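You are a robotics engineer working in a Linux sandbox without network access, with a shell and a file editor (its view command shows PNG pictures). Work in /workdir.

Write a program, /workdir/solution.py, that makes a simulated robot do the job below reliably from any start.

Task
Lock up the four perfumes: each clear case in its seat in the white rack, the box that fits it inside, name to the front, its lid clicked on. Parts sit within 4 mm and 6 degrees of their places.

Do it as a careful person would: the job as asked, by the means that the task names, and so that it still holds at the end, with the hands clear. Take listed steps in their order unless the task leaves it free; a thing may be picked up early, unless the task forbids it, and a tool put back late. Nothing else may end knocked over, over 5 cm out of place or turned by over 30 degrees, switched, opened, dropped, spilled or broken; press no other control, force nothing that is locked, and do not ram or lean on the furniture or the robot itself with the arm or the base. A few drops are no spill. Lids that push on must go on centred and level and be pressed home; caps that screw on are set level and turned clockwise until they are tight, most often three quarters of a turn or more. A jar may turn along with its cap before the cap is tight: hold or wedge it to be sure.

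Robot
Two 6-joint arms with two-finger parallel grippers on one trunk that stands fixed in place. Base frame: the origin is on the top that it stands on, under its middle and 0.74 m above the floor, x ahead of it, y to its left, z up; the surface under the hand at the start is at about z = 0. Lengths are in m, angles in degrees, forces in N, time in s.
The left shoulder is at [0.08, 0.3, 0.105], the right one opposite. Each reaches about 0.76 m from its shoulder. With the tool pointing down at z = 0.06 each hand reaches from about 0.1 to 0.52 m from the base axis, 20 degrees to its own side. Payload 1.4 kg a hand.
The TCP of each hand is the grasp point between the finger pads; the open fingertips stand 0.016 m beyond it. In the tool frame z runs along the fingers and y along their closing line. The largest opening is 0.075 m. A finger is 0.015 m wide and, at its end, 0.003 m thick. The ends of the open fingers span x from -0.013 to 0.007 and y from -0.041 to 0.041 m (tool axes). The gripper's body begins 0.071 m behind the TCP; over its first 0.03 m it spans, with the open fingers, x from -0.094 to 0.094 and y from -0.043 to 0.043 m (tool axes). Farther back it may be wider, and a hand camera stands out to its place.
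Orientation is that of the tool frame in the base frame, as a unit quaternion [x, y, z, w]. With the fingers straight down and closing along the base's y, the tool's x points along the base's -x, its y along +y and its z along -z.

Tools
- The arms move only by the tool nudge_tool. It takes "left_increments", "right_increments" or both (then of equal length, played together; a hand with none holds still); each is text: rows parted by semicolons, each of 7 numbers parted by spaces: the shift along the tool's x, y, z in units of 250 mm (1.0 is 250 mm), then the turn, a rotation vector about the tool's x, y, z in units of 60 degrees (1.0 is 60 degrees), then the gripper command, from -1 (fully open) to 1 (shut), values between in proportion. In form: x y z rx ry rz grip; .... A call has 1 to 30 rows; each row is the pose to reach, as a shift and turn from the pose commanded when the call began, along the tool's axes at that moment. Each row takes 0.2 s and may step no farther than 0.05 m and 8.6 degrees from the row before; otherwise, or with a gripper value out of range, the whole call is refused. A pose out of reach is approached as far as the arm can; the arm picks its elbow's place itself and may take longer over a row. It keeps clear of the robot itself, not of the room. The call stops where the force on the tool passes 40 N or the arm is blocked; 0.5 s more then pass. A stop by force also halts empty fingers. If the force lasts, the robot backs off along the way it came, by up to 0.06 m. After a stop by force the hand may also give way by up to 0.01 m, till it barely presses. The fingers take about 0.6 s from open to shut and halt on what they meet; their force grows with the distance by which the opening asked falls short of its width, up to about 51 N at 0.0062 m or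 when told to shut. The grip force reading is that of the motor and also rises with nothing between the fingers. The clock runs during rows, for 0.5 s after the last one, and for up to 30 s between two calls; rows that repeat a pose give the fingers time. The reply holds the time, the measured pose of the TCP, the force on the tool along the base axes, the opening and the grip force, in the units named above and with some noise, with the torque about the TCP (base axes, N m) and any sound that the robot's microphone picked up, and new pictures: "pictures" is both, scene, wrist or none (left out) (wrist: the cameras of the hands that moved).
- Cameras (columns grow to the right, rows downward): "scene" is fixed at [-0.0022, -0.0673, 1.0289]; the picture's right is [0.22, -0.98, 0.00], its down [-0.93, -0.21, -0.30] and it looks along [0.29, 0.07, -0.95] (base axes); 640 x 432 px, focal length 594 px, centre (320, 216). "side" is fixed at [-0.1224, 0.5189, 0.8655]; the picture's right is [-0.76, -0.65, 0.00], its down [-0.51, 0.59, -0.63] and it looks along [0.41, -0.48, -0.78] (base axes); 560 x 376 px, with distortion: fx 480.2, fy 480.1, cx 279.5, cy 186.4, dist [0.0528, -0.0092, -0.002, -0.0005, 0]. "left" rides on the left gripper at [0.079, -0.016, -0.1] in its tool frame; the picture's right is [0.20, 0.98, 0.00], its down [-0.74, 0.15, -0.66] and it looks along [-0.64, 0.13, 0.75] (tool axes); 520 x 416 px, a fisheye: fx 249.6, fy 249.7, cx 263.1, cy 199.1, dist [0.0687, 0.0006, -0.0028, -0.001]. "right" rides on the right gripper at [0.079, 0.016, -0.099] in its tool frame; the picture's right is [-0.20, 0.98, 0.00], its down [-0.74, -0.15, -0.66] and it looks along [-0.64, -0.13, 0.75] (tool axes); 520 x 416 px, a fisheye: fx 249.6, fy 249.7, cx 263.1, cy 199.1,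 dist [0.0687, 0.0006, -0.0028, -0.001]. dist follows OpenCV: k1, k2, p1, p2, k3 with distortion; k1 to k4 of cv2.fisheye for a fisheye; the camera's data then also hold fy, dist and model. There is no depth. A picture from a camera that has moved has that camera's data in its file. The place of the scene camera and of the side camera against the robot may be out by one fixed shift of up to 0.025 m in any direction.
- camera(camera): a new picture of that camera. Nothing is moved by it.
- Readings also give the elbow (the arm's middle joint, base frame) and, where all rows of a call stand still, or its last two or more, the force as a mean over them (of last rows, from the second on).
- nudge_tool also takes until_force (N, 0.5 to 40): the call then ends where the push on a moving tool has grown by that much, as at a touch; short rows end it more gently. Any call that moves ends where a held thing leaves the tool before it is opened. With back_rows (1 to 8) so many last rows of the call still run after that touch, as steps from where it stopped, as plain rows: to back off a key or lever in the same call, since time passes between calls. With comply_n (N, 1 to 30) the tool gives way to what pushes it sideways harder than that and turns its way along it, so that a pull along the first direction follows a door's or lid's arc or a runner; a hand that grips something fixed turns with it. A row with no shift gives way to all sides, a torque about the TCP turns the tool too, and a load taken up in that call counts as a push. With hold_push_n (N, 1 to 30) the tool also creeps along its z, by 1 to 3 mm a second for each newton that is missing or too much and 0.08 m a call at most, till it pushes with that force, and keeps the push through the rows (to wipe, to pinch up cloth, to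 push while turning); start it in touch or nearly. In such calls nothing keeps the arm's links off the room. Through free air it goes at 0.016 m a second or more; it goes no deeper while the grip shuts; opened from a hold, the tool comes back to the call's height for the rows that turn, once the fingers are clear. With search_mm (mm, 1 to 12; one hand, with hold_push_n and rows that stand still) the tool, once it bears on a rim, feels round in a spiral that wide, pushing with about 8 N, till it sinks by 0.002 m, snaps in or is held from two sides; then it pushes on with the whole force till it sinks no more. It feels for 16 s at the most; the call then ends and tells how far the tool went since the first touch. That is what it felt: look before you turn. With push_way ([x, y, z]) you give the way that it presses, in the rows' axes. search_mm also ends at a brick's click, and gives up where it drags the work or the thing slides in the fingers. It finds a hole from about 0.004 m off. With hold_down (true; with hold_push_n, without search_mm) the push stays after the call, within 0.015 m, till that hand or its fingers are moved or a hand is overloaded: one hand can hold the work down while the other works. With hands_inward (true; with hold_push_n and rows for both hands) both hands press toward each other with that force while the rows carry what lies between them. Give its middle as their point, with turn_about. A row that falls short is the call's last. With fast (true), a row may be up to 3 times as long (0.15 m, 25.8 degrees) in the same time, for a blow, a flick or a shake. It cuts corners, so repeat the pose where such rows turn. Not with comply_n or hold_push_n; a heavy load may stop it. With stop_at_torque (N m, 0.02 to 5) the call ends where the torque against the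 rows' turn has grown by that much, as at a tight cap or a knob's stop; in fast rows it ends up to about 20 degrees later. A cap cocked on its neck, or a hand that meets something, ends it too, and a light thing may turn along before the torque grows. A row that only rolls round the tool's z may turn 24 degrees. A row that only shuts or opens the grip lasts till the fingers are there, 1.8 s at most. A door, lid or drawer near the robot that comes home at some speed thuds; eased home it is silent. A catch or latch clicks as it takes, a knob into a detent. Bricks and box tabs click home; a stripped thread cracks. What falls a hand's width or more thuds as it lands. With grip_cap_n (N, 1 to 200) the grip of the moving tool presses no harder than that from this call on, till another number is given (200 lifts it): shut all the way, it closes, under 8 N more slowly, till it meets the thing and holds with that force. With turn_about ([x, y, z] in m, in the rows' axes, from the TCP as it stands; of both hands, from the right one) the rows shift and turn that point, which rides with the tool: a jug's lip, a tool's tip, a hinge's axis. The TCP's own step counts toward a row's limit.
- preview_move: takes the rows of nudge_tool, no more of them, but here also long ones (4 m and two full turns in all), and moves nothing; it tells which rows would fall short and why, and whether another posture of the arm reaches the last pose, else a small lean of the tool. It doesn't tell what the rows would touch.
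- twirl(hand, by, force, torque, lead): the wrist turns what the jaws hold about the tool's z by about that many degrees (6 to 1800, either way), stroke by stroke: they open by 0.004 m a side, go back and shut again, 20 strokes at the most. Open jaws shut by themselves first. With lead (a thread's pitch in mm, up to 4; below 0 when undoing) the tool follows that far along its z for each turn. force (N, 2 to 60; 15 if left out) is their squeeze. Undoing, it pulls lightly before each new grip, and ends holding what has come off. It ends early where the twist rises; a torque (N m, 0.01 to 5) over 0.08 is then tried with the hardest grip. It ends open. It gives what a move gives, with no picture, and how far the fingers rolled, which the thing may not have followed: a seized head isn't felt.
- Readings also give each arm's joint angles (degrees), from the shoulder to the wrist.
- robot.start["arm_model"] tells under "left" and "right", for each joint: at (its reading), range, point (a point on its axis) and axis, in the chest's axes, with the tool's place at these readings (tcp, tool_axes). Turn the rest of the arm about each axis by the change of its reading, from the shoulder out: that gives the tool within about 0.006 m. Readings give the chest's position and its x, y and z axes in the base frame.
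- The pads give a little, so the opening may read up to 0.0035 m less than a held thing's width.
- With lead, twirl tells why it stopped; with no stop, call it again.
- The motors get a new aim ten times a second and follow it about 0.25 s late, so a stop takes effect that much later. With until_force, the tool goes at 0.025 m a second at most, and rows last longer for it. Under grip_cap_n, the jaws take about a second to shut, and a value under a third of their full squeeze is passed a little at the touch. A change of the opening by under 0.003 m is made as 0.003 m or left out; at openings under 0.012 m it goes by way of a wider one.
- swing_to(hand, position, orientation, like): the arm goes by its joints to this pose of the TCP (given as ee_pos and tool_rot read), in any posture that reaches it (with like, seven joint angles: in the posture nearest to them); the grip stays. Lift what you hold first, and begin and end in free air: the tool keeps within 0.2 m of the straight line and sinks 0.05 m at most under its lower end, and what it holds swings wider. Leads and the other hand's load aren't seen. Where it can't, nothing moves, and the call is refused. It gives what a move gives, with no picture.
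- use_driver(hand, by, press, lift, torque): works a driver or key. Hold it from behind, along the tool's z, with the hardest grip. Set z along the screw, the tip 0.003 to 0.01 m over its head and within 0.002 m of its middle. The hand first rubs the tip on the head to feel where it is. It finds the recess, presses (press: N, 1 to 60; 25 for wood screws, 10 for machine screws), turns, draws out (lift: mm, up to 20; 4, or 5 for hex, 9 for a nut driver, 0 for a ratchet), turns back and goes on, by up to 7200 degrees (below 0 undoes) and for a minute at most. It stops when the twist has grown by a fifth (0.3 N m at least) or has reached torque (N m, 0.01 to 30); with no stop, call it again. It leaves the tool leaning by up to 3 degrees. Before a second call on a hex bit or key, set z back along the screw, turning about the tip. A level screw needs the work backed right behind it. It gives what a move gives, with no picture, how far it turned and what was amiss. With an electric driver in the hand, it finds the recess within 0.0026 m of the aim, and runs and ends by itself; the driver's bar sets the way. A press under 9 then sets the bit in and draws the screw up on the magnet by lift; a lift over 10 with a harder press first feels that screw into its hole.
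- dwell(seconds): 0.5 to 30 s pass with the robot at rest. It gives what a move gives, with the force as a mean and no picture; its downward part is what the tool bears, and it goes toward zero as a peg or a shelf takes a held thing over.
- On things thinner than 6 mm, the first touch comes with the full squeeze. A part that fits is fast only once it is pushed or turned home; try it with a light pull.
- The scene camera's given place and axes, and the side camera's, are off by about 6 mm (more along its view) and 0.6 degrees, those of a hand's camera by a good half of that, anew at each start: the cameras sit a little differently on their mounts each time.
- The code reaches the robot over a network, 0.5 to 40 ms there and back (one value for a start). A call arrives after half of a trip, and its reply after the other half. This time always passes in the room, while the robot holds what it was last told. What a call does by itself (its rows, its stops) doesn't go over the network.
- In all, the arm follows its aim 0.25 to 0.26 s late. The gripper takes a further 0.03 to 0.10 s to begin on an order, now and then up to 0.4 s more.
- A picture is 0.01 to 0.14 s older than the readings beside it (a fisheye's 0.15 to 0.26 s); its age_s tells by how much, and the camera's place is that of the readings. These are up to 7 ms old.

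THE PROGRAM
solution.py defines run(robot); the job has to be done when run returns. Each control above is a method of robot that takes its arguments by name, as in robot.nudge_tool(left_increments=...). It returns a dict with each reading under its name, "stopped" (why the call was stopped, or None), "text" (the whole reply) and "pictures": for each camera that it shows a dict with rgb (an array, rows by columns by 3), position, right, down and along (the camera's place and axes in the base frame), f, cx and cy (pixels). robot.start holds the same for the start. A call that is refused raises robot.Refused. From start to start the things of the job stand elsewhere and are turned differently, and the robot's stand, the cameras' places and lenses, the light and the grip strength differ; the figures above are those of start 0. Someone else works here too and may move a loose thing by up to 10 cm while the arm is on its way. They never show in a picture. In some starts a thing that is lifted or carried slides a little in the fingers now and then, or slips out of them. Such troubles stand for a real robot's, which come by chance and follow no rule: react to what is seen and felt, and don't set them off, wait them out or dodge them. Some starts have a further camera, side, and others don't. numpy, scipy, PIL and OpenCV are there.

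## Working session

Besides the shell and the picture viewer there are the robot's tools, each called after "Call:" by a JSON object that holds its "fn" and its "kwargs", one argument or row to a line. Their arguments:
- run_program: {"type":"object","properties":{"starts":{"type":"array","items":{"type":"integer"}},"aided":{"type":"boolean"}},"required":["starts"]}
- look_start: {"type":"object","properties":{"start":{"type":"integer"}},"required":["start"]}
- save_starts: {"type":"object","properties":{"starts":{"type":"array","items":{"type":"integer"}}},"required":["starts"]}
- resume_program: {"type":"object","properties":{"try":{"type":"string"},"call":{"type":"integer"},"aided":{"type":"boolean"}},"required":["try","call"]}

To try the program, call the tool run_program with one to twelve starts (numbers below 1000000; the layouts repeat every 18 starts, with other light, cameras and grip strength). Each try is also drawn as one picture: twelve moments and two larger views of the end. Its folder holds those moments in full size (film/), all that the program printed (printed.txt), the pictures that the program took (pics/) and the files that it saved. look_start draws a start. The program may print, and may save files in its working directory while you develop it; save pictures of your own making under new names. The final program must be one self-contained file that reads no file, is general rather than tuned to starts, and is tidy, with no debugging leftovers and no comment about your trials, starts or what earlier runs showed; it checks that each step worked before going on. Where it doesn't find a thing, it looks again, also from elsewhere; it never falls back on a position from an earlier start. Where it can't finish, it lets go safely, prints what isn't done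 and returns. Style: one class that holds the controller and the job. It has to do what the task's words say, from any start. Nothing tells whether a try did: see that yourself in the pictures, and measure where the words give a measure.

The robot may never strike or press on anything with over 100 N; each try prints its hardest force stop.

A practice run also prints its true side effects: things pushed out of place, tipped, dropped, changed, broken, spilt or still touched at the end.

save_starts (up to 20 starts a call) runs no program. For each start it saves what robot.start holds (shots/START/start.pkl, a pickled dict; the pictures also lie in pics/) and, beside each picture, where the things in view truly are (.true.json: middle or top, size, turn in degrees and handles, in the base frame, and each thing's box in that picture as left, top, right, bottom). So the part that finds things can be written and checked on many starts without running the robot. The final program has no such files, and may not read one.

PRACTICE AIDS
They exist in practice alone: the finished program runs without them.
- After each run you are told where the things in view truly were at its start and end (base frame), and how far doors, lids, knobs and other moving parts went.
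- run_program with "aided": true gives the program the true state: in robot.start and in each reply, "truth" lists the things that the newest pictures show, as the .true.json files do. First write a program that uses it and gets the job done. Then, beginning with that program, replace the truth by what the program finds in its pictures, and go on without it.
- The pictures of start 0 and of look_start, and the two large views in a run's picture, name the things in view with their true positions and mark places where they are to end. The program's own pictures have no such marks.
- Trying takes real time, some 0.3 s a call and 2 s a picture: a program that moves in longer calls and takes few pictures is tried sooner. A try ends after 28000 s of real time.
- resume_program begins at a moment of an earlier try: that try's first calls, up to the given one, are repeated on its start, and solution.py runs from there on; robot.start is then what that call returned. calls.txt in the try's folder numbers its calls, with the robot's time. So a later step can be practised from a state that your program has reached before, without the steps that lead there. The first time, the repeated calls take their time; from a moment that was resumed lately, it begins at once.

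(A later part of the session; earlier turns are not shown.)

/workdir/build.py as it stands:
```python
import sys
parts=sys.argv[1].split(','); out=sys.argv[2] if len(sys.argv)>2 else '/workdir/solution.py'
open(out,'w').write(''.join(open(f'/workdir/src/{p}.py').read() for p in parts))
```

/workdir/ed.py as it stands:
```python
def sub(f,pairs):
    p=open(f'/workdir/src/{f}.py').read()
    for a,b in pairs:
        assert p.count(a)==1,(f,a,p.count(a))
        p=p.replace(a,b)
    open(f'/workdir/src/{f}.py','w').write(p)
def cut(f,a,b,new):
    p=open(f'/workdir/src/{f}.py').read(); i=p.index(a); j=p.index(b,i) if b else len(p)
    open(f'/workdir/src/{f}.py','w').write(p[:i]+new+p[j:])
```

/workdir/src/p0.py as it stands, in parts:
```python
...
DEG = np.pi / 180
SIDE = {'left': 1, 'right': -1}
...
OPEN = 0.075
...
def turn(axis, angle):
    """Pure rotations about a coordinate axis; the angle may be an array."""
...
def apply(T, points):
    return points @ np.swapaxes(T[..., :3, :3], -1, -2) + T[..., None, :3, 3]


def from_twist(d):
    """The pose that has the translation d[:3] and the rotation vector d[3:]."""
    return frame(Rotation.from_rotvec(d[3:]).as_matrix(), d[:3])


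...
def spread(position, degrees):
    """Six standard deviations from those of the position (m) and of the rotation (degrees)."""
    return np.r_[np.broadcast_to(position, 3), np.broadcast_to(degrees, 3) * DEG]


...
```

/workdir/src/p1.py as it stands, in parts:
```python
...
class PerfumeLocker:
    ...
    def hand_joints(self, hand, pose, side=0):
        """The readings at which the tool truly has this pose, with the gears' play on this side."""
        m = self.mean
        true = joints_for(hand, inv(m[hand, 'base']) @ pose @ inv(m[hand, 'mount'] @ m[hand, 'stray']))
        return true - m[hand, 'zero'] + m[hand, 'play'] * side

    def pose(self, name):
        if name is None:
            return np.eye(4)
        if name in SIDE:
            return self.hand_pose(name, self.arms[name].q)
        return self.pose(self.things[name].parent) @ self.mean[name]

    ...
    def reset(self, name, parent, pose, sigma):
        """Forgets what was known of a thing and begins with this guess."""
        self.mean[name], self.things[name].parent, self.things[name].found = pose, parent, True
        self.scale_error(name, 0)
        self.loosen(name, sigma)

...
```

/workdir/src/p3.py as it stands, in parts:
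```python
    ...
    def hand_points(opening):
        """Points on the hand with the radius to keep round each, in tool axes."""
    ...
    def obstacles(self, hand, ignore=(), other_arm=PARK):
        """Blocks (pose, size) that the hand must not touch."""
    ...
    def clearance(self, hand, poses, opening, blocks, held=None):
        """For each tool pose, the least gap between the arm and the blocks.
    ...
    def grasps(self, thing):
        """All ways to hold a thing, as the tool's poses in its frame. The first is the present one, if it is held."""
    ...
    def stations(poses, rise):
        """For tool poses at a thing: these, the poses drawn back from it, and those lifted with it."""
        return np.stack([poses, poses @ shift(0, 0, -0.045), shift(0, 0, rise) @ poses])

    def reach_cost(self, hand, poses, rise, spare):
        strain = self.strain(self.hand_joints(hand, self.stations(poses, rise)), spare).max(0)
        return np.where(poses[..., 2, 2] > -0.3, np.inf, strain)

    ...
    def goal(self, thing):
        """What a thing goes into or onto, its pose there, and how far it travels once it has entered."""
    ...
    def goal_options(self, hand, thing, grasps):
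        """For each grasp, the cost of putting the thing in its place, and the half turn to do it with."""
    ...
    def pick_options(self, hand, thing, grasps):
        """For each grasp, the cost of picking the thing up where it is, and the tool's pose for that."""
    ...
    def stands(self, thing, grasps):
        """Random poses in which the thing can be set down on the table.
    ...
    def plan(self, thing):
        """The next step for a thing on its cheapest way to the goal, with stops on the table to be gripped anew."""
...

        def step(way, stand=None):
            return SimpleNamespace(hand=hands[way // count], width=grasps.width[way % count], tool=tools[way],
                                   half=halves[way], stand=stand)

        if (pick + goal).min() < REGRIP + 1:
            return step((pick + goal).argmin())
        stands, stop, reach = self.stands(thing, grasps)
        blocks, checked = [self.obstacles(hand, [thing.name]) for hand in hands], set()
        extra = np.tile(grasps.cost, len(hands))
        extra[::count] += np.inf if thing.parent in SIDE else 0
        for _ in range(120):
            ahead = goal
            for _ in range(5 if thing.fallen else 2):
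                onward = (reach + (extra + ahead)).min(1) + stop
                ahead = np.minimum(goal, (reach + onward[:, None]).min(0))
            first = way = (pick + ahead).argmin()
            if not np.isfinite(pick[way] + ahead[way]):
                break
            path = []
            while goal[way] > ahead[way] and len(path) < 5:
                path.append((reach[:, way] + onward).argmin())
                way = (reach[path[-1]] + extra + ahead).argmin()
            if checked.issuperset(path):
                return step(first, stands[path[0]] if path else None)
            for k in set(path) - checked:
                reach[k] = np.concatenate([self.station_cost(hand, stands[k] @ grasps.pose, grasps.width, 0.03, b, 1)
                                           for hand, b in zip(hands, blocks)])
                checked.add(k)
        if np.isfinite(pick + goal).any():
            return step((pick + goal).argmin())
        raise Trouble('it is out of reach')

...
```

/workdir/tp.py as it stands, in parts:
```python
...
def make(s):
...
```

```bash
cd /workdir && python3 build.py rec,p0,p1,p2,p2b,p3,p4,p5,dev,dev2 && python3 -c "import ast;ast.parse(open('solution.py').read())" && cat td.py && cat tools_a.py | head -70 && cat tc.py ts.py
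```

```text
from tv import *
np.set_printoptions(precision=1,suppress=True,linewidth=200)
def errs(P,TR):
    N=[k for k in TR if P.things[k].found and k!='leaflet']
    A=np.array([P.pose(k)[:2,3] for k in N]); B=np.array([TR[k]['centre'][:2] for k in N])
    ok=np.linalg.norm(A-B,axis=1)<.04; a=A[ok]-A[ok].mean(0); b=B[ok]-B[ok].mean(0); th=np.arctan2((a[:,0]*b[:,1]-a[:,1]*b[:,0]).sum(),(a*b).sum())
    G=shift(*B[ok].mean(0),0)@turn(2,th)@shift(*-A[ok].mean(0),0); out=''
    for k,t in P.things.items():
        if k not in TR: continue
        if not t.found: out+=' %s:MISSING'%k; continue
        d=to_twist(inv(tpose(TR[k]))@G@P.pose(k)); m=360 if t.kind=='box' and 0 else 180; y=(d[5]/DEG+m/2)%m-m/2
        out+=' %s:%.1f/%.0f'%(k[:2]+t.kind[0],np.linalg.norm(d[:2])*1000,y)
    return out
if __name__=='__main__':
  for st in map(int,sys.argv[2:]):
    P,pics,TR=survey(int(sys.argv[1]),st); t0=time.time()
    P.read_survey([pics[i] for i in (4,2,3,5,1,0,10,8,9,11,7,6)])
    print(st,'%.1fs'%(time.time()-t0),errs(P,TR),P.dbg if isinstance(P.dbg,float) else '')
import pickle, json, numpy as np, cv2
def load(s): return pickle.load(open(f'/workdir/shots/{s}/start.pkl','rb'))
def truth(s):
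    import glob
    out={}
    for f in glob.glob(f'/workdir/shots/{s}/pics/*.true.json'):
        for t in json.load(open(f))['things']:
            k=t['name'] if t['name']!='perfume box' else 'box%d'%round(t['size'][0]*1000)
            out[k]=t
    return out
def save(name,img,sc=1):
    if sc!=1: img=cv2.resize(img,None,fx=sc,fy=sc,interpolation=cv2.INTER_CUBIC)
    cv2.imwrite(f'/workdir/v/{name}.png',img[...,::-1] if img.ndim==3 else img)
def readlog(run):
    import glob
    d=glob.glob(f'/workdir/runs/{run:03d}_*')[0]
    out=[]
    with open(d+'/log.pkl','rb') as f:
        while True:
            try: out.append(pickle.load(f))
            except EOFError: break
    return out
def tdict(L):
    return {(t['name'] if t['name']!='perfume box' else 'box%d'%round(sorted(t['size'])[1]*1000 if 0 else t['size'][0]*1000)):t for t in L}
def plot(name,panels,cols=2,w=800,h=170):
    """panels: list of (title,[series...]); series y or (x,y)"""
    C=[(0,0,220),(220,100,0),(0,150,0),(200,0,200),(0,0,0),(0,170,170)]
    ims=[]
    for title,S in panels:
        im=np.full((h,w,3),255,np.uint8)
        S=[(np.asarray(s[0]),np.asarray(s[1]),0) if isinstance(s,tuple) else (np.arange(len(s)),np.asarray(s),1) for s in S]
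        x0,x1=min(s[0].min() for s in S),max(s[0].max() for s in S); y0,y1=min(s[1].min() for s in S),max(s[1].max() for s in S)
        f=lambda x,y:np.c_[50+(x-x0)/(x1-x0+1e-9)*(w-60),h-15-(y-y0)/(y1-y0+1e-9)*(h-30)].astype(np.int32)
        if y0<0<y1: cv2.polylines(im,[f(np.array([x0,x1]),np.zeros(2))],False,(180,180,180))
        for (x,y,l),c in zip(S,C):
            P=f(x,y)
            if l: cv2.polylines(im,[P],False,c,1,cv2.LINE_AA)
            for p in P: cv2.circle(im,tuple(map(int,p)),2,c,-1)
        for t,o in ((title,(60,11)),('%.3g'%y1,(0,20)),('%.3g'%y0,(0,h-15)),('%.3g'%x0,(50,h-2)),('%.3g'%x1,(w-50,h-2))): cv2.putText(im,t,o,0,.4,(0,0,0),1,cv2.LINE_AA)
        ims.append(im)
    while len(ims)%cols: ims.append(np.full((h,w,3),255,np.uint8))
    save(name,np.vstack([np.hstack(ims[i:i+cols]) for i in range(0,len(ims),cols)]))
def mosaic(name,ims,cols=3,sc=1):
    ims=list(ims)
    while len(ims)%cols: ims.append(np.zeros_like(ims[0]))
    save(name,np.vstack([np.hstack(ims[i:i+cols]) for i in range(0,len(ims),cols)]),sc)
def rlog(run,start):
    out=[]
    with open(f'/workdir/runs/{run:03d}_start{start}/log.pkl','rb') as f:
        while True:
            try: out.append(pickle.load(f))
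            except EOFError: break
    return out
def rpics(L): return [(k['camera'],r['pictures'][k['camera']],r.get('truth')) for n,k,r in L if n=='camera']

def plog(run,st):
    """log indexed by call number, also for resumed runs"""
    import glob
    L=rlog(run,st); ns=[int(f.split('_')[-1][:-4]) for f in glob.glob(f'/workdir/runs/{run:03d}_start{st}/ck_*.pkl')]
    if L[0][2].get('t',1)>0: L=[L[0]]*(min(ns)+1)+L[1:]
    return L
from tp import *
import pickle
np.set_printoptions(precision=1,suppress=True,linewidth=200)
def ck(run,st,n):
    pics,d,T=pickle.load(open(f'/workdir/runs/{run:03d}_start{st}/ck_{n}.pkl','rb'))
    P=PerfumeLocker(SimpleNamespace(start=d['reply']))
    for k,t in d['things'].items(): t.outline=P.things[k].outline
    P.__dict__.update(d); return P
from tv import *
import copy
np.set_printoptions(precision=1,suppress=True,linewidth=200)
MM=spread(.001,1)
def states(run,st):
    out={}
    with open(f'/workdir/runs/{run:03d}_start{st}/states.pkl','rb') as f:
        while True:
            try: s=pickle.load(f); out[s[0]]=s[1:]
            except EOFError: break
    return out
_C={}
def at(run,st,k):
    if (run,st) not in _C: _C[run,st]=(plog(run,st),states(run,st))
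    L,S=_C[run,st]; n,d,slack=S[k]; R=Replay(L); R.i=n
    R.start=load(0); P=PerfumeLocker(R); fresh=P.things; P.__dict__.update(copy.deepcopy(d))
    for nm,t in P.things.items(): t.outline=fresh[nm].outline
    P.reply=[r for nm,kw,r in L[:n] if nm=='nudge_tool'][-1]; h=L[n][1]['camera']; q=P.arms[h].q; side=P.arms[h].side
    p=P.picture(h); p.q=q; p.side=side; P.arms[h].q=q; P.arms[h].side=side; p.truth=tmap(L[n][2].get('truth',[]))
    return P,p,slack
if __name__=='__main__':
    run,st=int(sys.argv[1]),int(sys.argv[2]); ims=[]; sc=2 if len(sys.argv)<=7 else 1
    for k in map(int,sys.argv[3:]):
        P,p,slack=at(run,st,k); fits=P.track(p,slack); im=canvas(p,sc,False)
        for n,f in fits.items():
            if f is not None: drawfit(im,f,sc)
        cv2.putText(im,str(k),(5,20),0,.7,(255,255,0),2); ims.append(im)
    mosaic('m0',ims,min(len(ims),2 if sc==2 else 4))
```

```bash
cd /workdir && export OMP_NUM_THREADS=1 OPENBLAS_NUM_THREADS=1 && python3 tk.py plain 9 10 v; cat > t34.py <<'E'
from tp import *
P=make(9)
for n,t in P.things.items(): T=P.pose(n); print(n,T[:2,3],round(np.arctan2(T[1,0],T[0,0])/DEG))
E
python3 t34.py
```

```text
9 FAIL ['broad lid'] 53s regrips 3 sqc:l14 brc:l16 slc:l26 tac:l17 tab:l34 slb:r4* slb:l25 brb:r9* brb:l20 sqb:r15* sqb:l24 tal:l19 sll:l15 !broad lid it is out of reachx4 sql:l17 !broad lid it is out of reachx8
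rack [0.343 0.094] -90
leaflet [0.538 0.093] -92
tall case [0.225 0.465] -81
slim case [0.49  0.366] -78
broad case [0.393 0.417] -74
squat case [0.312 0.349] -95
tall box [ 0.377 -0.131] -148
slim box [ 0.164 -0.191] 137
broad box [ 0.29  -0.181] -104
squat box [ 0.264 -0.27 ] -148
tall lid [0.234 0.006] 56
slim lid [0.232 0.171] 128
broad lid [0.101 0.077] -89
squat lid [0.148 0.189] -94
```

```bash
cd /workdir && export OMP_NUM_THREADS=1 OPENBLAS_NUM_THREADS=1 && cat > t34.py <<'E'
from tp import *
P=make(9); t=P.things['broad lid']
for zero in (0,1):
  if zero:
    rnd=np.random.default_rng(9)
    for h in SIDE: P.mean[h,'zero']=rnd.normal(0,1.5*DEG,6); P.mean[h,'base']=from_twist(rnd.normal(0,1,6)*spread(.008,.5))
  g=P.grasps(t)
  for h in SIDE:
    c,T=P.pick_options(h,t,g); k=np.argsort(c)[:6]; print(h,[(round(c[i],1),round(g.tilt[i]/DEG),bool(g.top[i])) for i in k])
    leans=np.array([0,6,-6,12,-12,18,-18])*DEG
    blocks=P.obstacles(h,[t.name])
    for lean in leans:
        poses=P.pose(t.name)@g.pose@turn(1,g.tilt)@turn(0,lean)@turn(1,-g.tilt)
        r=P.reach_cost(h,poses,.03,0); k=np.flatnonzero(np.isfinite(r)&g.top)
        if len(k):
            gaps=np.array([P.clearance(h,P.stations(poses[k],.03),.061,[b]).min(0) for b in blocks])
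            j=gaps.min(0).argmax(); print('  lean',round(lean/DEG),'n',len(k),'best gap %.1f'%(gaps.min(0)[j]*1000),'tilt',round(g.tilt[k[j]]/DEG),'block',gaps[:,j].argmin())
E
python3 t34.py
```

```text
left [(np.float64(2.8), 30, True), (np.float64(inf), 60, False), (np.float64(inf), -50, False), (np.float64(inf), -45, False), (np.float64(inf), -40, False), (np.float64(inf), -35, False)]
  lean 0 n 16 best gap 2.4 tilt 30 block 1
  lean 6 n 15 best gap 2.5 tilt 30 block 1
  lean -6 n 16 best gap 2.3 tilt 30 block 1
  lean 12 n 16 best gap 1.4 tilt 0 block 0
  lean -12 n 16 best gap 0.3 tilt 35 block 0
  lean 18 n 16 best gap -1.6 tilt 0 block 0
  lean -18 n 16 best gap -2.6 tilt 35 block 0
right [(np.float64(0.7), 0, True), (np.float64(1.3), -5, True), (np.float64(1.7), 5, True), (np.float64(inf), 60, False), (np.float64(inf), -50, False), (np.float64(inf), -45, False)]
  lean 0 n 14 best gap 8.0 tilt 0 block 0
  lean 6 n 14 best gap 1.4 tilt 0 block 2
  lean -6 n 14 best gap 4.6 tilt 0 block 0
  lean 12 n 14 best gap -13.8 tilt 25 block 2
  lean -12 n 13 best gap 1.4 tilt 0 block 0
  lean 18 n 14 best gap -21.8 tilt 50 block 2
  lean -18 n 13 best gap -1.2 tilt 50 block 0
left [(np.float64(2.8), 30, True), (np.float64(inf), 60, False), (np.float64(inf), -50, False), (np.float64(inf), -45, False), (np.float64(inf), -40, False), (np.float64(inf), -35, False)]
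  lean 0 n 16 best gap 2.4 tilt 30 block 1
  lean 6 n 15 best gap 2.5 tilt 30 block 1
  lean -6 n 16 best gap 2.3 tilt 30 block 1
  lean 12 n 15 best gap 1.4 tilt 0 block 0
  lean -12 n 16 best gap 0.3 tilt 35 block 0
  lean 18 n 16 best gap -1.6 tilt 0 block 0
  lean -18 n 15 best gap -2.6 tilt 35 block 0
right [(np.float64(0.8), 0, True), (np.float64(1.0), -5, True), (np.float64(1.7), 5, True), (np.float64(inf), 60, False), (np.float64(inf), -50, False), (np.float64(inf), -45, False)]
  lean 0 n 14 best gap 8.0 tilt 0 block 0
  lean 6 n 14 best gap -0.5 tilt 0 block 2
  lean -6 n 14 best gap 4.6 tilt 0 block 0
  lean 12 n 14 best gap -14.6 tilt 25 block 2
  lean -12 n 14 best gap 1.4 tilt 0 block 0
  lean 18 n 14 best gap -22.3 tilt 50 block 2
  lean -18 n 13 best gap -1.2 tilt 50 block 0
```

View /workdir/shots/9/pics/000_scene.png

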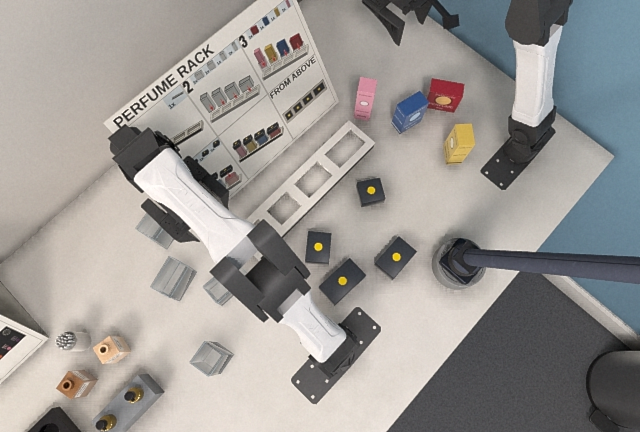

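```bash
cd /workdir && export OMP_NUM_THREADS=1 OPENBLAS_NUM_THREADS=1 && cat > t34.py <<'E'
from tp import *
P=make(9); t=P.things['broad lid']
rnd=np.random.default_rng(9)
for h in SIDE: P.mean[h,'zero']=rnd.normal(0,1.5*DEG,6); P.mean[h,'base']=from_twist(rnd.normal(0,1,6)*spread(.008,.5))
for n,o in P.things.items():
    if o.kind in ('case','box') or n in('tall lid','slim lid'):
        par,pose,_=P.goal(o); P.reset(n,par,pose,np.zeros(6)); o.done=True
g=P.grasps(t)
for h in SIDE:
    print(h,P.mean[h,'zero']/DEG)
    c,T=P.pick_options(h,t,g); k=np.argsort(c)[:6]; print(h,'pick',[(round(float(c[i]),1),round(g.tilt[i]/DEG),bool(g.top[i])) for i in k])
    c,T=P.goal_options(h,t,g); k=np.argsort(c)[:8]; print(h,'goal',[(round(float(c[i]),1),round(g.tilt[i]/DEG),bool(g.top[i])) for i in k])
    parent,pose,depth=P.goal(t); blocks=P.obstacles(h,[t.name,parent,'broad box'])
    for i in np.flatnonzero(g.top)[:23]:
      for half in (0,1):
        tool=P.pose(parent)@pose@turn(2,half*np.pi)@g.pose[i]; st=P.stations(tool,depth+.02); q=P.hand_joints(h,st)
        r=P.reach_cost(h,tool[None],depth+.02,.5)[0]
        gaps=np.array([P.clearance(h,st,.061,[b]).min() for b in blocks])
        if np.isfinite(r): print('  ',round(g.tilt[i]/DEG),half,'%.1f'%r,'gap %.1f'%(gaps.min()*1000),gaps.argmin(),blocks[gaps.argmin()][1],(q[0]/DEG).round())
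E
python3 t34.py
```

```text
left [-1.204  0.364 -2.485  0.984  1.715 -0.679]
left pick [(2.8, 30, True), (inf, 60, False), (inf, -50, False), (inf, -45, False), (inf, -40, False), (inf, -35, False)]
left goal [(0.0, 20, True), (0.0, 20, True), (0.1, 15, True), (0.1, 15, True), (0.2, 10, True), (0.2, 10, True), (0.8, 25, True), (0.8, 25, True)]
   10 0 0.0 gap 39.8 30 [0.063 0.049 0.029] [ 43.  22.  85.  69.  80. -48.]
   15 0 0.0 gap 30.8 29 [0.051 0.049 0.029] [ 41.  19.  89.  65.  76. -49.]
   20 0 0.0 gap 19.9 29 [0.051 0.049 0.029] [ 39.  16.  93.  60.  72. -50.]
   25 0 0.1 gap 9.5 29 [0.051 0.049 0.029] [ 37.  14.  97.  57.  68. -51.]
   30 0 0.1 gap 0.3 29 [0.051 0.049 0.029] [ 35.  11. 101.  53.  63. -52.]
   35 0 0.1 gap -8.3 30 [0.063 0.049 0.029] [ 33.   9. 105.  48.  59. -53.]
   40 0 0.1 gap -17.5 30 [0.063 0.049 0.029] [ 31.   7. 108.  44.  54. -53.]
   45 0 0.1 gap -17.9 30 [0.063 0.049 0.029] [ 29.   5. 112.  40.  49. -53.]
   50 0 0.1 gap -28.3 29 [0.051 0.049 0.029] [ 27.   4. 116.  35.  44. -53.]
   55 0 0.2 gap -34.5 29 [0.051 0.049 0.029] [ 25.   3. 119.  30.  39. -53.]
   60 0 0.5 gap -41.0 26 [0.036 0.034 0.118] [ 23.   2. 123.  25.  35. -51.]
right [-0.071  3.783  1.239  0.417 -0.986  2.089]
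right pick [(0.8, 0, True), (1.0, -5, True), (1.7, 5, True), (inf, 60, False), (inf, -50, False), (inf, -45, False)]
right goal [(0.0, 20, True), (0.0, 20, True), (0.1, 25, True), (0.1, 25, True), (0.2, 30, True), (0.2, 30, True), (1.2, 35, True), (1.2, 35, True)]
   20 1 0.0 gap 40.9 30 [0.063 0.049 0.029] [ 49.  32.  61.  66.  78. -40.]
   25 1 0.0 gap 43.1 30 [0.063 0.049 0.029] [ 48.  28.  69.  59.  74. -40.]
   30 1 0.0 gap 42.6 28 [0.072 0.034 0.07 ] [ 47.  24.  76.  52.  71. -40.]
   35 1 0.0 gap 32.1 28 [0.072 0.034 0.07 ] [ 45.  20.  83.  45.  67. -40.]
   40 1 0.0 gap 21.3 28 [0.072 0.034 0.07 ] [ 44.  17.  89.  38.  64. -39.]
   45 1 0.0 gap 10.3 28 [0.072 0.034 0.07 ] [ 42.  15.  95.  31.  60. -38.]
   50 1 0.0 gap -0.7 28 [0.072 0.034 0.07 ] [ 41.  12. 100.  24.  56. -37.]
   55 1 0.0 gap -11.9 28 [0.072 0.034 0.07 ] [ 40.  10. 106.  16.  52. -35.]
   60 1 0.1 gap -22.9 28 [0.072 0.034 0.07 ] [ 39.   9. 111.   7.  49. -33.]
```

```bash
cd /workdir && export OMP_NUM_THREADS=1 OPENBLAS_NUM_THREADS=1 && cat >> t34.py <<'E'
import types
g=P.grasps(t)
st,stop,reach=P.stands(t,g); n=len(g.pose)
hands=list(SIDE)
pick,tools=map(np.concatenate, zip(*(P.pick_options(h,t,g) for h in hands)))
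goal,_=map(np.concatenate, zip(*(P.goal_options(h,t,g) for h in hands)))
print('stands with a pick grasp',np.isfinite((reach+pick).min(1)).sum(),'with goal grasp',np.isfinite((reach+goal).min(1)).sum(),'both',np.isfinite((reach+goal).min(1)+(reach+pick).min(1)).sum())
for i in np.flatnonzero(np.isfinite(pick)):
    print(i//n,round(g.tilt[i%n]/DEG),np.isfinite(reach[:,i]).sum(), (apply(g.pose[i%n],P.hand_points(OPEN)[:,:3])[:,2]-P.hand_points(OPEN)[:,3]).min())
t0=time.time()
try: print(P.plan(t))
except Trouble as e: print(e)
print(time.time()-t0)
E
python3 t34.py | tail -18
```

```text
right pick [(0.8, 0, True), (1.0, -5, True), (1.7, 5, True), (inf, 60, False), (inf, -50, False), (inf, -45, False)]
right goal [(0.0, 20, True), (0.0, 20, True), (0.1, 25, True), (0.1, 25, True), (0.2, 30, True), (0.2, 30, True), (1.2, 35, True), (1.2, 35, True)]
   20 1 0.0 gap 40.9 30 [0.063 0.049 0.029] [ 49.  32.  61.  66.  78. -40.]
   25 1 0.0 gap 43.1 30 [0.063 0.049 0.029] [ 48.  28.  69.  59.  74. -40.]
   30 1 0.0 gap 42.6 28 [0.072 0.034 0.07 ] [ 47.  24.  76.  52.  71. -40.]
   35 1 0.0 gap 32.1 28 [0.072 0.034 0.07 ] [ 45.  20.  83.  45.  67. -40.]
   40 1 0.0 gap 21.3 28 [0.072 0.034 0.07 ] [ 44.  17.  89.  38.  64. -39.]
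   45 1 0.0 gap 10.3 28 [0.072 0.034 0.07 ] [ 42.  15.  95.  31.  60. -38.]
   50 1 0.0 gap -0.7 28 [0.072 0.034 0.07 ] [ 41.  12. 100.  24.  56. -37.]
   55 1 0.0 gap -11.9 28 [0.072 0.034 0.07 ] [ 40.  10. 106.  16.  52. -35.]
   60 1 0.1 gap -22.9 28 [0.072 0.034 0.07 ] [ 39.   9. 111.   7.  49. -33.]
stands with a pick grasp 483 with goal grasp 700 both 483
0 30 211 0.006643593539448982
1 -5 336 0.007450794631298465
1 0 349 0.008
1 5 352 0.007450794631298465
it is out of reach
3.682598829269409
```

```bash
cd /workdir && export OMP_NUM_THREADS=1 OPENBLAS_NUM_THREADS=1 && python3 - <<'E'
from ed import *
sub('p3',[("""        blocks, checked = [self.obstacles(hand, [thing.name]) for hand in hands], set()
""","""        blocks, unchecked = [self.obstacles(hand, [thing.name]) for hand in hands], np.ones(len(stands), bool)
"""),
("""        for _ in range(120):
            ahead = goal
            for _ in range(5 if thing.fallen else 2):
                onward = (reach + (extra + ahead)).min(1) + stop
""","""        for doubt in np.linspace(0, 2.5, 120) ** 2:
            ahead = goal
            for _ in range(5 if thing.fallen else 2):
                onward = (reach + (extra + ahead)).min(1) + stop + doubt * unchecked
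"""),
("""            if checked.issuperset(path):
""","""            if not unchecked[path].any():
"""),
("""            for k in set(path) - checked:
""","""            for k in {k for k in path if unchecked[k]}:
"""),
("""                checked.add(k)
""","""                unchecked[k] = False
""")])
E
python3 tk.py plain 0 18 v
```

```text
0 ok 8s regrips 4 sqc:l20 brc:l15 slc:l22 tac:l17 tab:r21* tab:l32 slb:r6* slb:l26 brb:r-1* brb:r25 sqb:r-6* sqb:r21 tal:l20 sll:r36 brl:r19 sql:r5
1 ok 9s regrips 5 sqc:l0* sqc:r10 brc:l10* brc:r25 slc:l25 tac:l15 tab:r40* tab:l36 slb:r39 brb:r5* brb:r26 sqb:r-12* sqb:r29 tal:l18 sll:r29 brl:r-15 sql:r14
2 ok 6s regrips 2 sqc:r39 brc:l15* brc:r24 slc:l21 tac:l22 tab:r25* tab:l35 slb:r42 brb:r25 sqb:r19 tal:l20 sll:r30 brl:r20 sql:r23
3 ok 9s regrips 3 sqc:l21* sqc:r14 brc:l10* brc:l21 slc:l25 tac:l9 tab:r24* tab:l32 slb:r44 brb:r25 sqb:r36 tal:l24 sll:r37 brl:r28 sql:r30
4 ok 6s regrips 2 sqc:l38 brc:l21 slc:l21 tac:l20 tab:r20* tab:l31 slb:r4* slb:l30 brb:r32 sqb:r19 tal:l20 sll:l25 brl:r21 sql:r20
5 ok 5s regrips 1 sqc:l20 brc:l10 slc:l26 tac:l13 tab:l54* tab:l24 slb:l36 brb:r36 sqb:r29 tal:l19 sll:l14 brl:r25 sql:l25
6 ok 6s regrips 2 sqc:l30 brc:l24 slc:l22 tac:l16 tab:r25* tab:l31 slb:r10* slb:l30 brb:r29 sqb:r35 tal:l18 sll:r35 brl:r24 sql:r26
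7 ok 5s regrips 2 sqc:l-5* sqc:r19 brc:l36 slc:l21 tac:l20 tab:r20* tab:l33 slb:r45 brb:r35 sqb:r26 tal:l26 sll:r34 brl:r20 sql:r20
8 ok 7s regrips 4 sqc:l12* sqc:r3 brc:l30 slc:l24 tac:l26 tab:r36* tab:l29 slb:r21* slb:l35 brb:r25 sqb:r24* sqb:r32 tal:l19 sll:r35 brl:r21 sql:r14
9 ok 10s regrips 4 sqc:l14 brc:l16 slc:l26 tac:l17 tab:l34 slb:r4* slb:l25 brb:r9* brb:l20 sqb:r15* sqb:l24 tal:l19 sll:l15 brl:r2* brl:r26 sql:l15
10 ok 7s regrips 3 sqc:l21 brc:l17 slc:l19 tac:l19 tab:r25* tab:l25 slb:r14* slb:l24 brb:r29 sqb:r16* sqb:r32 tal:l20 sll:l19 brl:r26 sql:r13
11 ok 9s regrips 3 sqc:l25 brc:l20 slc:l15 tac:l20 tab:r20* tab:l30 slb:r20* slb:l31 brb:r26 sqb:r-13* sqb:r15 tal:l15 sll:r31 brl:l21 sql:r25
12 ok 5s regrips 1 sqc:l28 brc:l20 slc:l19 tac:l13 tab:r39 slb:r17* slb:r28 brb:r21 sqb:r16 tal:l14 sll:r20 brl:r-21 sql:r15
13 ok 8s regrips 4 sqc:l10* sqc:r19 brc:l20 slc:l20 tac:l15 tab:r19* tab:l30 slb:r5* slb:l29 brb:r26 sqb:r5* sqb:r14 tal:l25 sll:r20 brl:r15 sql:r13
14 ok 7s regrips 2 sqc:l29 brc:l16 slc:l21 tac:l21 tab:r26* tab:l36 slb:r40 brb:r34 sqb:r26* sqb:r30 tal:l24 sll:l20 brl:r24 sql:r31
15 ok 9s regrips 3 sqc:l23 brc:l14 slc:l23 tac:l26 tab:r16* tab:l31 slb:r23* slb:l29 brb:r-6* brb:r35 sqb:r25 tal:l21 sll:r41 brl:r24 sql:r31
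16 ok 8s regrips 3 sqc:r28 brc:l5* brc:r16 slc:l25 tac:l25 tab:r20* tab:l35 slb:r16* slb:r34 brb:r25 sqb:r24 tal:l25 sll:r30 brl:r26 sql:r19
17 ok 8s regrips 2 sqc:l3* sqc:r-1 brc:l31 slc:l29 tac:l21 tab:r40* tab:l36 slb:r40 brb:r26 sqb:r-4 tal:l19 sll:r32 brl:r26 sql:r15
```

```bash
cd /workdir && python3 build.py rec,p0,p1,p2,p2b,p3,p4,p5,dev,dev2 && export OMP_NUM_THREADS=1 OPENBLAS_NUM_THREADS=1 && cat tv.py | head -40 && sed -i "s/,P.dbg if isinstance(P.dbg,float) else '')/)/" td.py && python3 td.py 7 1 2 7
```

```text
from tp import *
class Replay:
    def __init__(s,L):
        s.start=L[0][2]; s.L=L; s.i=0
    def camera(s,camera): return s.L[s.i][2]
def survey(run,st):
    L=rlog(run,st); R=Replay(L); P=PerfumeLocker(R); pics=[]; TR=tmap(L[0][2].get('truth',[]))
    for i,(n,k,r) in enumerate(L):
        R.i=i
        if 'refused' in r or len(pics)>=16: continue
        if n=='nudge_tool':
            P.reply=r
            for h in SIDE: P.arm_moved(h,[P.readings(h)])
        if n=='camera':
            pics.append(P.picture(k['camera'])); pics[-1].truth=tmap(r.get('truth',[]))
            for kk,t in pics[-1].truth.items(): TR.setdefault(kk,t)
    return P,pics,TR
def recall(P,p): P.arm_moved(p.hand,[p.q]); P.arms[p.hand].side=p.side
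def canvas(p,sc=1,mask=True):
    im=p.lens['rgb'].copy()
    if mask: im[~p.free]=im[~p.free]//2+np.array([50,0,50],np.uint8)
    return cv2.resize(im,None,fx=sc,fy=sc,interpolation=cv2.INTER_CUBIC)
def drawfit(im,f,sc=1,name=''):
    for u,e,pk in zip(f.edges.pixels,f.error,f.peak):
        cv2.circle(im,tuple(np.round(((u+.5)*sc-.5)*16).astype(int)),12,(0,255,0) if abs(e)<1 and pk>.4 else (255,0,0),-1,cv2.LINE_AA,4)
    cv2.putText(im,'%s%.2f'%(name,f.quality),tuple((f.edges.pixels.mean(0)*sc).astype(int)),0,.4,(0,0,255),1,cv2.LINE_AA)
if __name__=='__main__':
    P,pics,TR=survey(6,int(sys.argv[1]))
    for k,t in TR.items(): P.reset(k,None,tpose(t),spread([.0004,.0004,.0001],[.05,.05,.3]))
    ims=[]
    for i in [4,2,3,5,1,0,10,8,9,11,7,6,12,13,14,15]:
        p=pics[i]; recall(P,p); im=canvas(p); t0=time.time(); out=''
        for kind in ('rack','lid','box','case','leaflet'):
            for t in P.things.values():
                if t.kind==kind and t.found:
                    f=P.measure(p,t,np.zeros(6))
                    if f is None: continue
                    drawfit(im,f); out+=' %s:%.2f/%d'%(t.name[:2]+t.kind[0],f.quality,f.count)
                    if f.quality>.6 and f.count>25 and kind!='leaflet': P.absorb(p,t,f)
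        print(i,'%.2fs'%(time.time()-t0),out); ims.append(im)
1 16.3s  rar:1.0/1 lel:13.5/-3 tac:2.2/0 slc:0.8/0 brc:1.6/-0 sqc:0.9/-0 tab:0.9/89 slb:1.0/1 brb:0.7/1 sqb:0.8/1 tal:0.4/-1 sll:0.5/0 brl:1.1/0 sql:1.4/0
2 15.2s  rar:0.5/-0 lel:0.7/-1 tac:0.8/0 slc:0.4/-1 brc:0.3/-0 sqc:0.7/-1 tab:0.4/-1 slb:0.6/-0 brb:0.5/-0 sqb:0.5/-1 tal:0.5/-0 sll:0.5/-0 brl:0.5/0 sql:0.4/-0
7 14.5s  rar:0.9/-0 lel:3.2/-0 tac:0.9/0 slc:0.2/0 brc:0.8/-1 sqc:0.7/-0 tab:0.3/1 slb:0.9/1 brb:1.1/-0 sqb:0.4/-1 tal:0.5/0 sll:0.2/-0 brl:0.6/1 sql:1.1/-1
```

Call:
{"fn": "run_program", "kwargs": {
  "starts": [2,15],
  "aided": true
}}

```text
start 2: the program ran to its end; ended at 854 s after 376 calls; force stops 0; side effects: none; picture: runs/013_start2/film.png
truly, at the start (base frame, m): perfume rack middle [0.412, -0.052, 0.011], turned -89.0 degrees; tall security case middle [0.339, 0.332, 0.054], turned -86.0 degrees; perfume box middle [0.489, -0.3, 0.059], turned 157.0 degrees; slim security case middle [0.429, 0.212, 0.046], turned 107.0 degrees; perfume box middle [0.283, -0.367, 0.051], turned -62.0 degrees; broad security case middle [0.478, 0.301, 0.038], turned -98.0 degrees; perfume box middle [0.361, -0.295, 0.043], turned 75.0 degrees; squat security case middle [0.354, 0.2, 0.03], turned -95.0 degrees; perfume box middle [0.363, -0.434, 0.035], turned -124.0 degrees; tall case lid middle [0.229, -0.102, 0.015], turned -95.0 degrees; slim case lid middle [0.271, 0.066, 0.015], turned -123.0 degrees; broad case lid middle [0.303, -0.197, 0.015], turned -122.0 degrees; squat case lid middle [0.246, 0.177, 0.015], turned 62.0 degrees; buff tester bottle middle [0.43, 0.44, 0.037], turned -99.0 degrees; bottle pump middle [0.33, 0.453, 0.052], turned -90.0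 degrees; pump holder middle [0.33, 0.485, 0.028], turned -90.0 degrees
truly, at the end (base frame, m): perfume rack middle [0.412, -0.052, 0.011], turned -89.0 degrees; tall security case middle [0.41, 0.09, 0.062], turned -90.0 degrees; perfume box middle [0.411, 0.089, 0.071], turned 90.0 degrees; slim security case middle [0.411, 0.013, 0.054], turned 91.0 degrees; perfume box middle [0.412, 0.012, 0.063], turned 91.0 degrees; broad security case middle [0.413, -0.076, 0.046], turned 90.0 degrees; perfume box middle [0.414, -0.075, 0.055], turned -91.0 degrees; squat security case middle [0.413, -0.176, 0.038], turned -89.0 degrees; perfume box middle [0.412, -0.176, 0.047], turned 91.0 degrees; tall case lid middle [0.41, 0.09, 0.124], turned -90.0 degrees; slim case lid middle [0.411, 0.013, 0.108], turned -89.0 degrees; broad case lid middle [0.413, -0.076, 0.092], turned -91.0 degrees; squat case lid middle [0.413, -0.176, 0.076], turned 91.0 degrees; bottle pump middle [0.33, 0.453, 0.052], turned -90.0 degrees; pump holder middle [0.33, 0.485, 0.028], turned -90.0 degrees; buff tester bottle middle [0.43, 0.44, 0.037], turned -99.0 degrees
T 289 broad lid it is not where it should be
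calls 376 pics 90 sim 854 real 773 cpu 37

start 15: the program ran to its end; ended at 1217 s after 464 calls; force stops 0; side effects: sc lid3 is still touched; picture: runs/013_start15/film.png
truly, at the start (base frame, m): perfume rack middle [0.401, 0.054, 0.011], turned -100.0 degrees; tall security case middle [0.348, 0.396, 0.054], turned -82.0 degrees; perfume box middle [0.435, -0.234, 0.059], turned -114.0 degrees; slim security case middle [0.436, 0.286, 0.046], turned -150.0 degrees; perfume box middle [0.259, -0.326, 0.051], turned 137.0 degrees; broad security case middle [0.449, 0.382, 0.038], turned 117.0 degrees; perfume box middle [0.3, -0.184, 0.043], turned -91.0 degrees; squat security case middle [0.335, 0.3, 0.03], turned -95.0 degrees; perfume box middle [0.556, -0.315, 0.035], turned 15.0 degrees; tall case lid middle [0.286, 0.013, 0.015], turned 178.0 degrees; slim case lid middle [0.273, 0.108, 0.015], turned -88.0 degrees; broad case lid middle [0.202, -0.054, 0.015], turned -71.0 degrees; squat case lid middle [0.216, 0.204, 0.015], turned -103.0 degrees; buff tester bottle middle [0.43, 0.54, 0.037], turned -99.0 degrees; bottle pump middle [0.33, 0.553, 0.052], turned -90.0 degrees; swab pot middle [0.495, 0.58, 0.039], turned 90.0 degrees
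truly, at the end (base frame, m): perfume rack middle [0.401, 0.054, 0.011], turned -100.0 degrees; tall security case middle [0.424, 0.195, 0.062], turned -100.0 degrees; perfume box middle [0.423, 0.194, 0.071], turned 80.0 degrees; slim security case middle [0.411, 0.119, 0.054], turned 80.0 degrees; perfume box middle [0.41, 0.118, 0.063], turned -100.0 degrees; broad security case middle [0.396, 0.032, 0.046], turned 80.0 degrees; perfume box middle [0.395, 0.032, 0.055], turned 80.0 degrees; squat security case middle [0.38, -0.07, 0.038], turned 80.0 degrees; perfume box middle [0.38, -0.071, 0.047], turned -100.0 degrees; tall case lid middle [0.424, 0.195, 0.124], turned -100.0 degrees; slim case lid middle [0.411, 0.119, 0.108], turned -100.0 degrees; broad case lid middle [0.396, 0.032, 0.093], turned -99.0 degrees; squat case lid middle [0.213, -0.296, 0.252], turned -178.0 degrees; bottle pump middle [0.33, 0.553, 0.052], turned -90.0 degrees; pump holder middle [0.33, 0.585, 0.028], turned -90.0 degrees; bottle pump middle [0.33, 0.617, 0.052], turned -90.0 degrees
T 262 tall lid it is not where it should be
T 329 broad lid it is not where it should be
T 329 broad lid it is out of reach
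T 329 broad lid it is out of reach
T 329 broad lid it is out of reach
T 329 broad lid it is out of reach
T 329 broad lid it is out of reach
T 329 broad lid it is out of reach
T 329 broad lid it is out of reach
T 329 broad lid it is out of reach
T 329 broad lid it is out of reach
T 329 broad lid it is out of reach
T 329 broad lid it is out of reach
T 334 squat lid it slipped out of the fingers
T 339 squat lid it is not where it should be
T 381 squat lid the squat lid is not to be found
T 430 squat lid it is not where it should be
T 463 squat lid the squat lid is not to be found
Not done: the broad lid is not in its place.
Not done: the squat lid is not in its place.
calls 464 pics 126 sim 1217 real 1115 cpu 115
```

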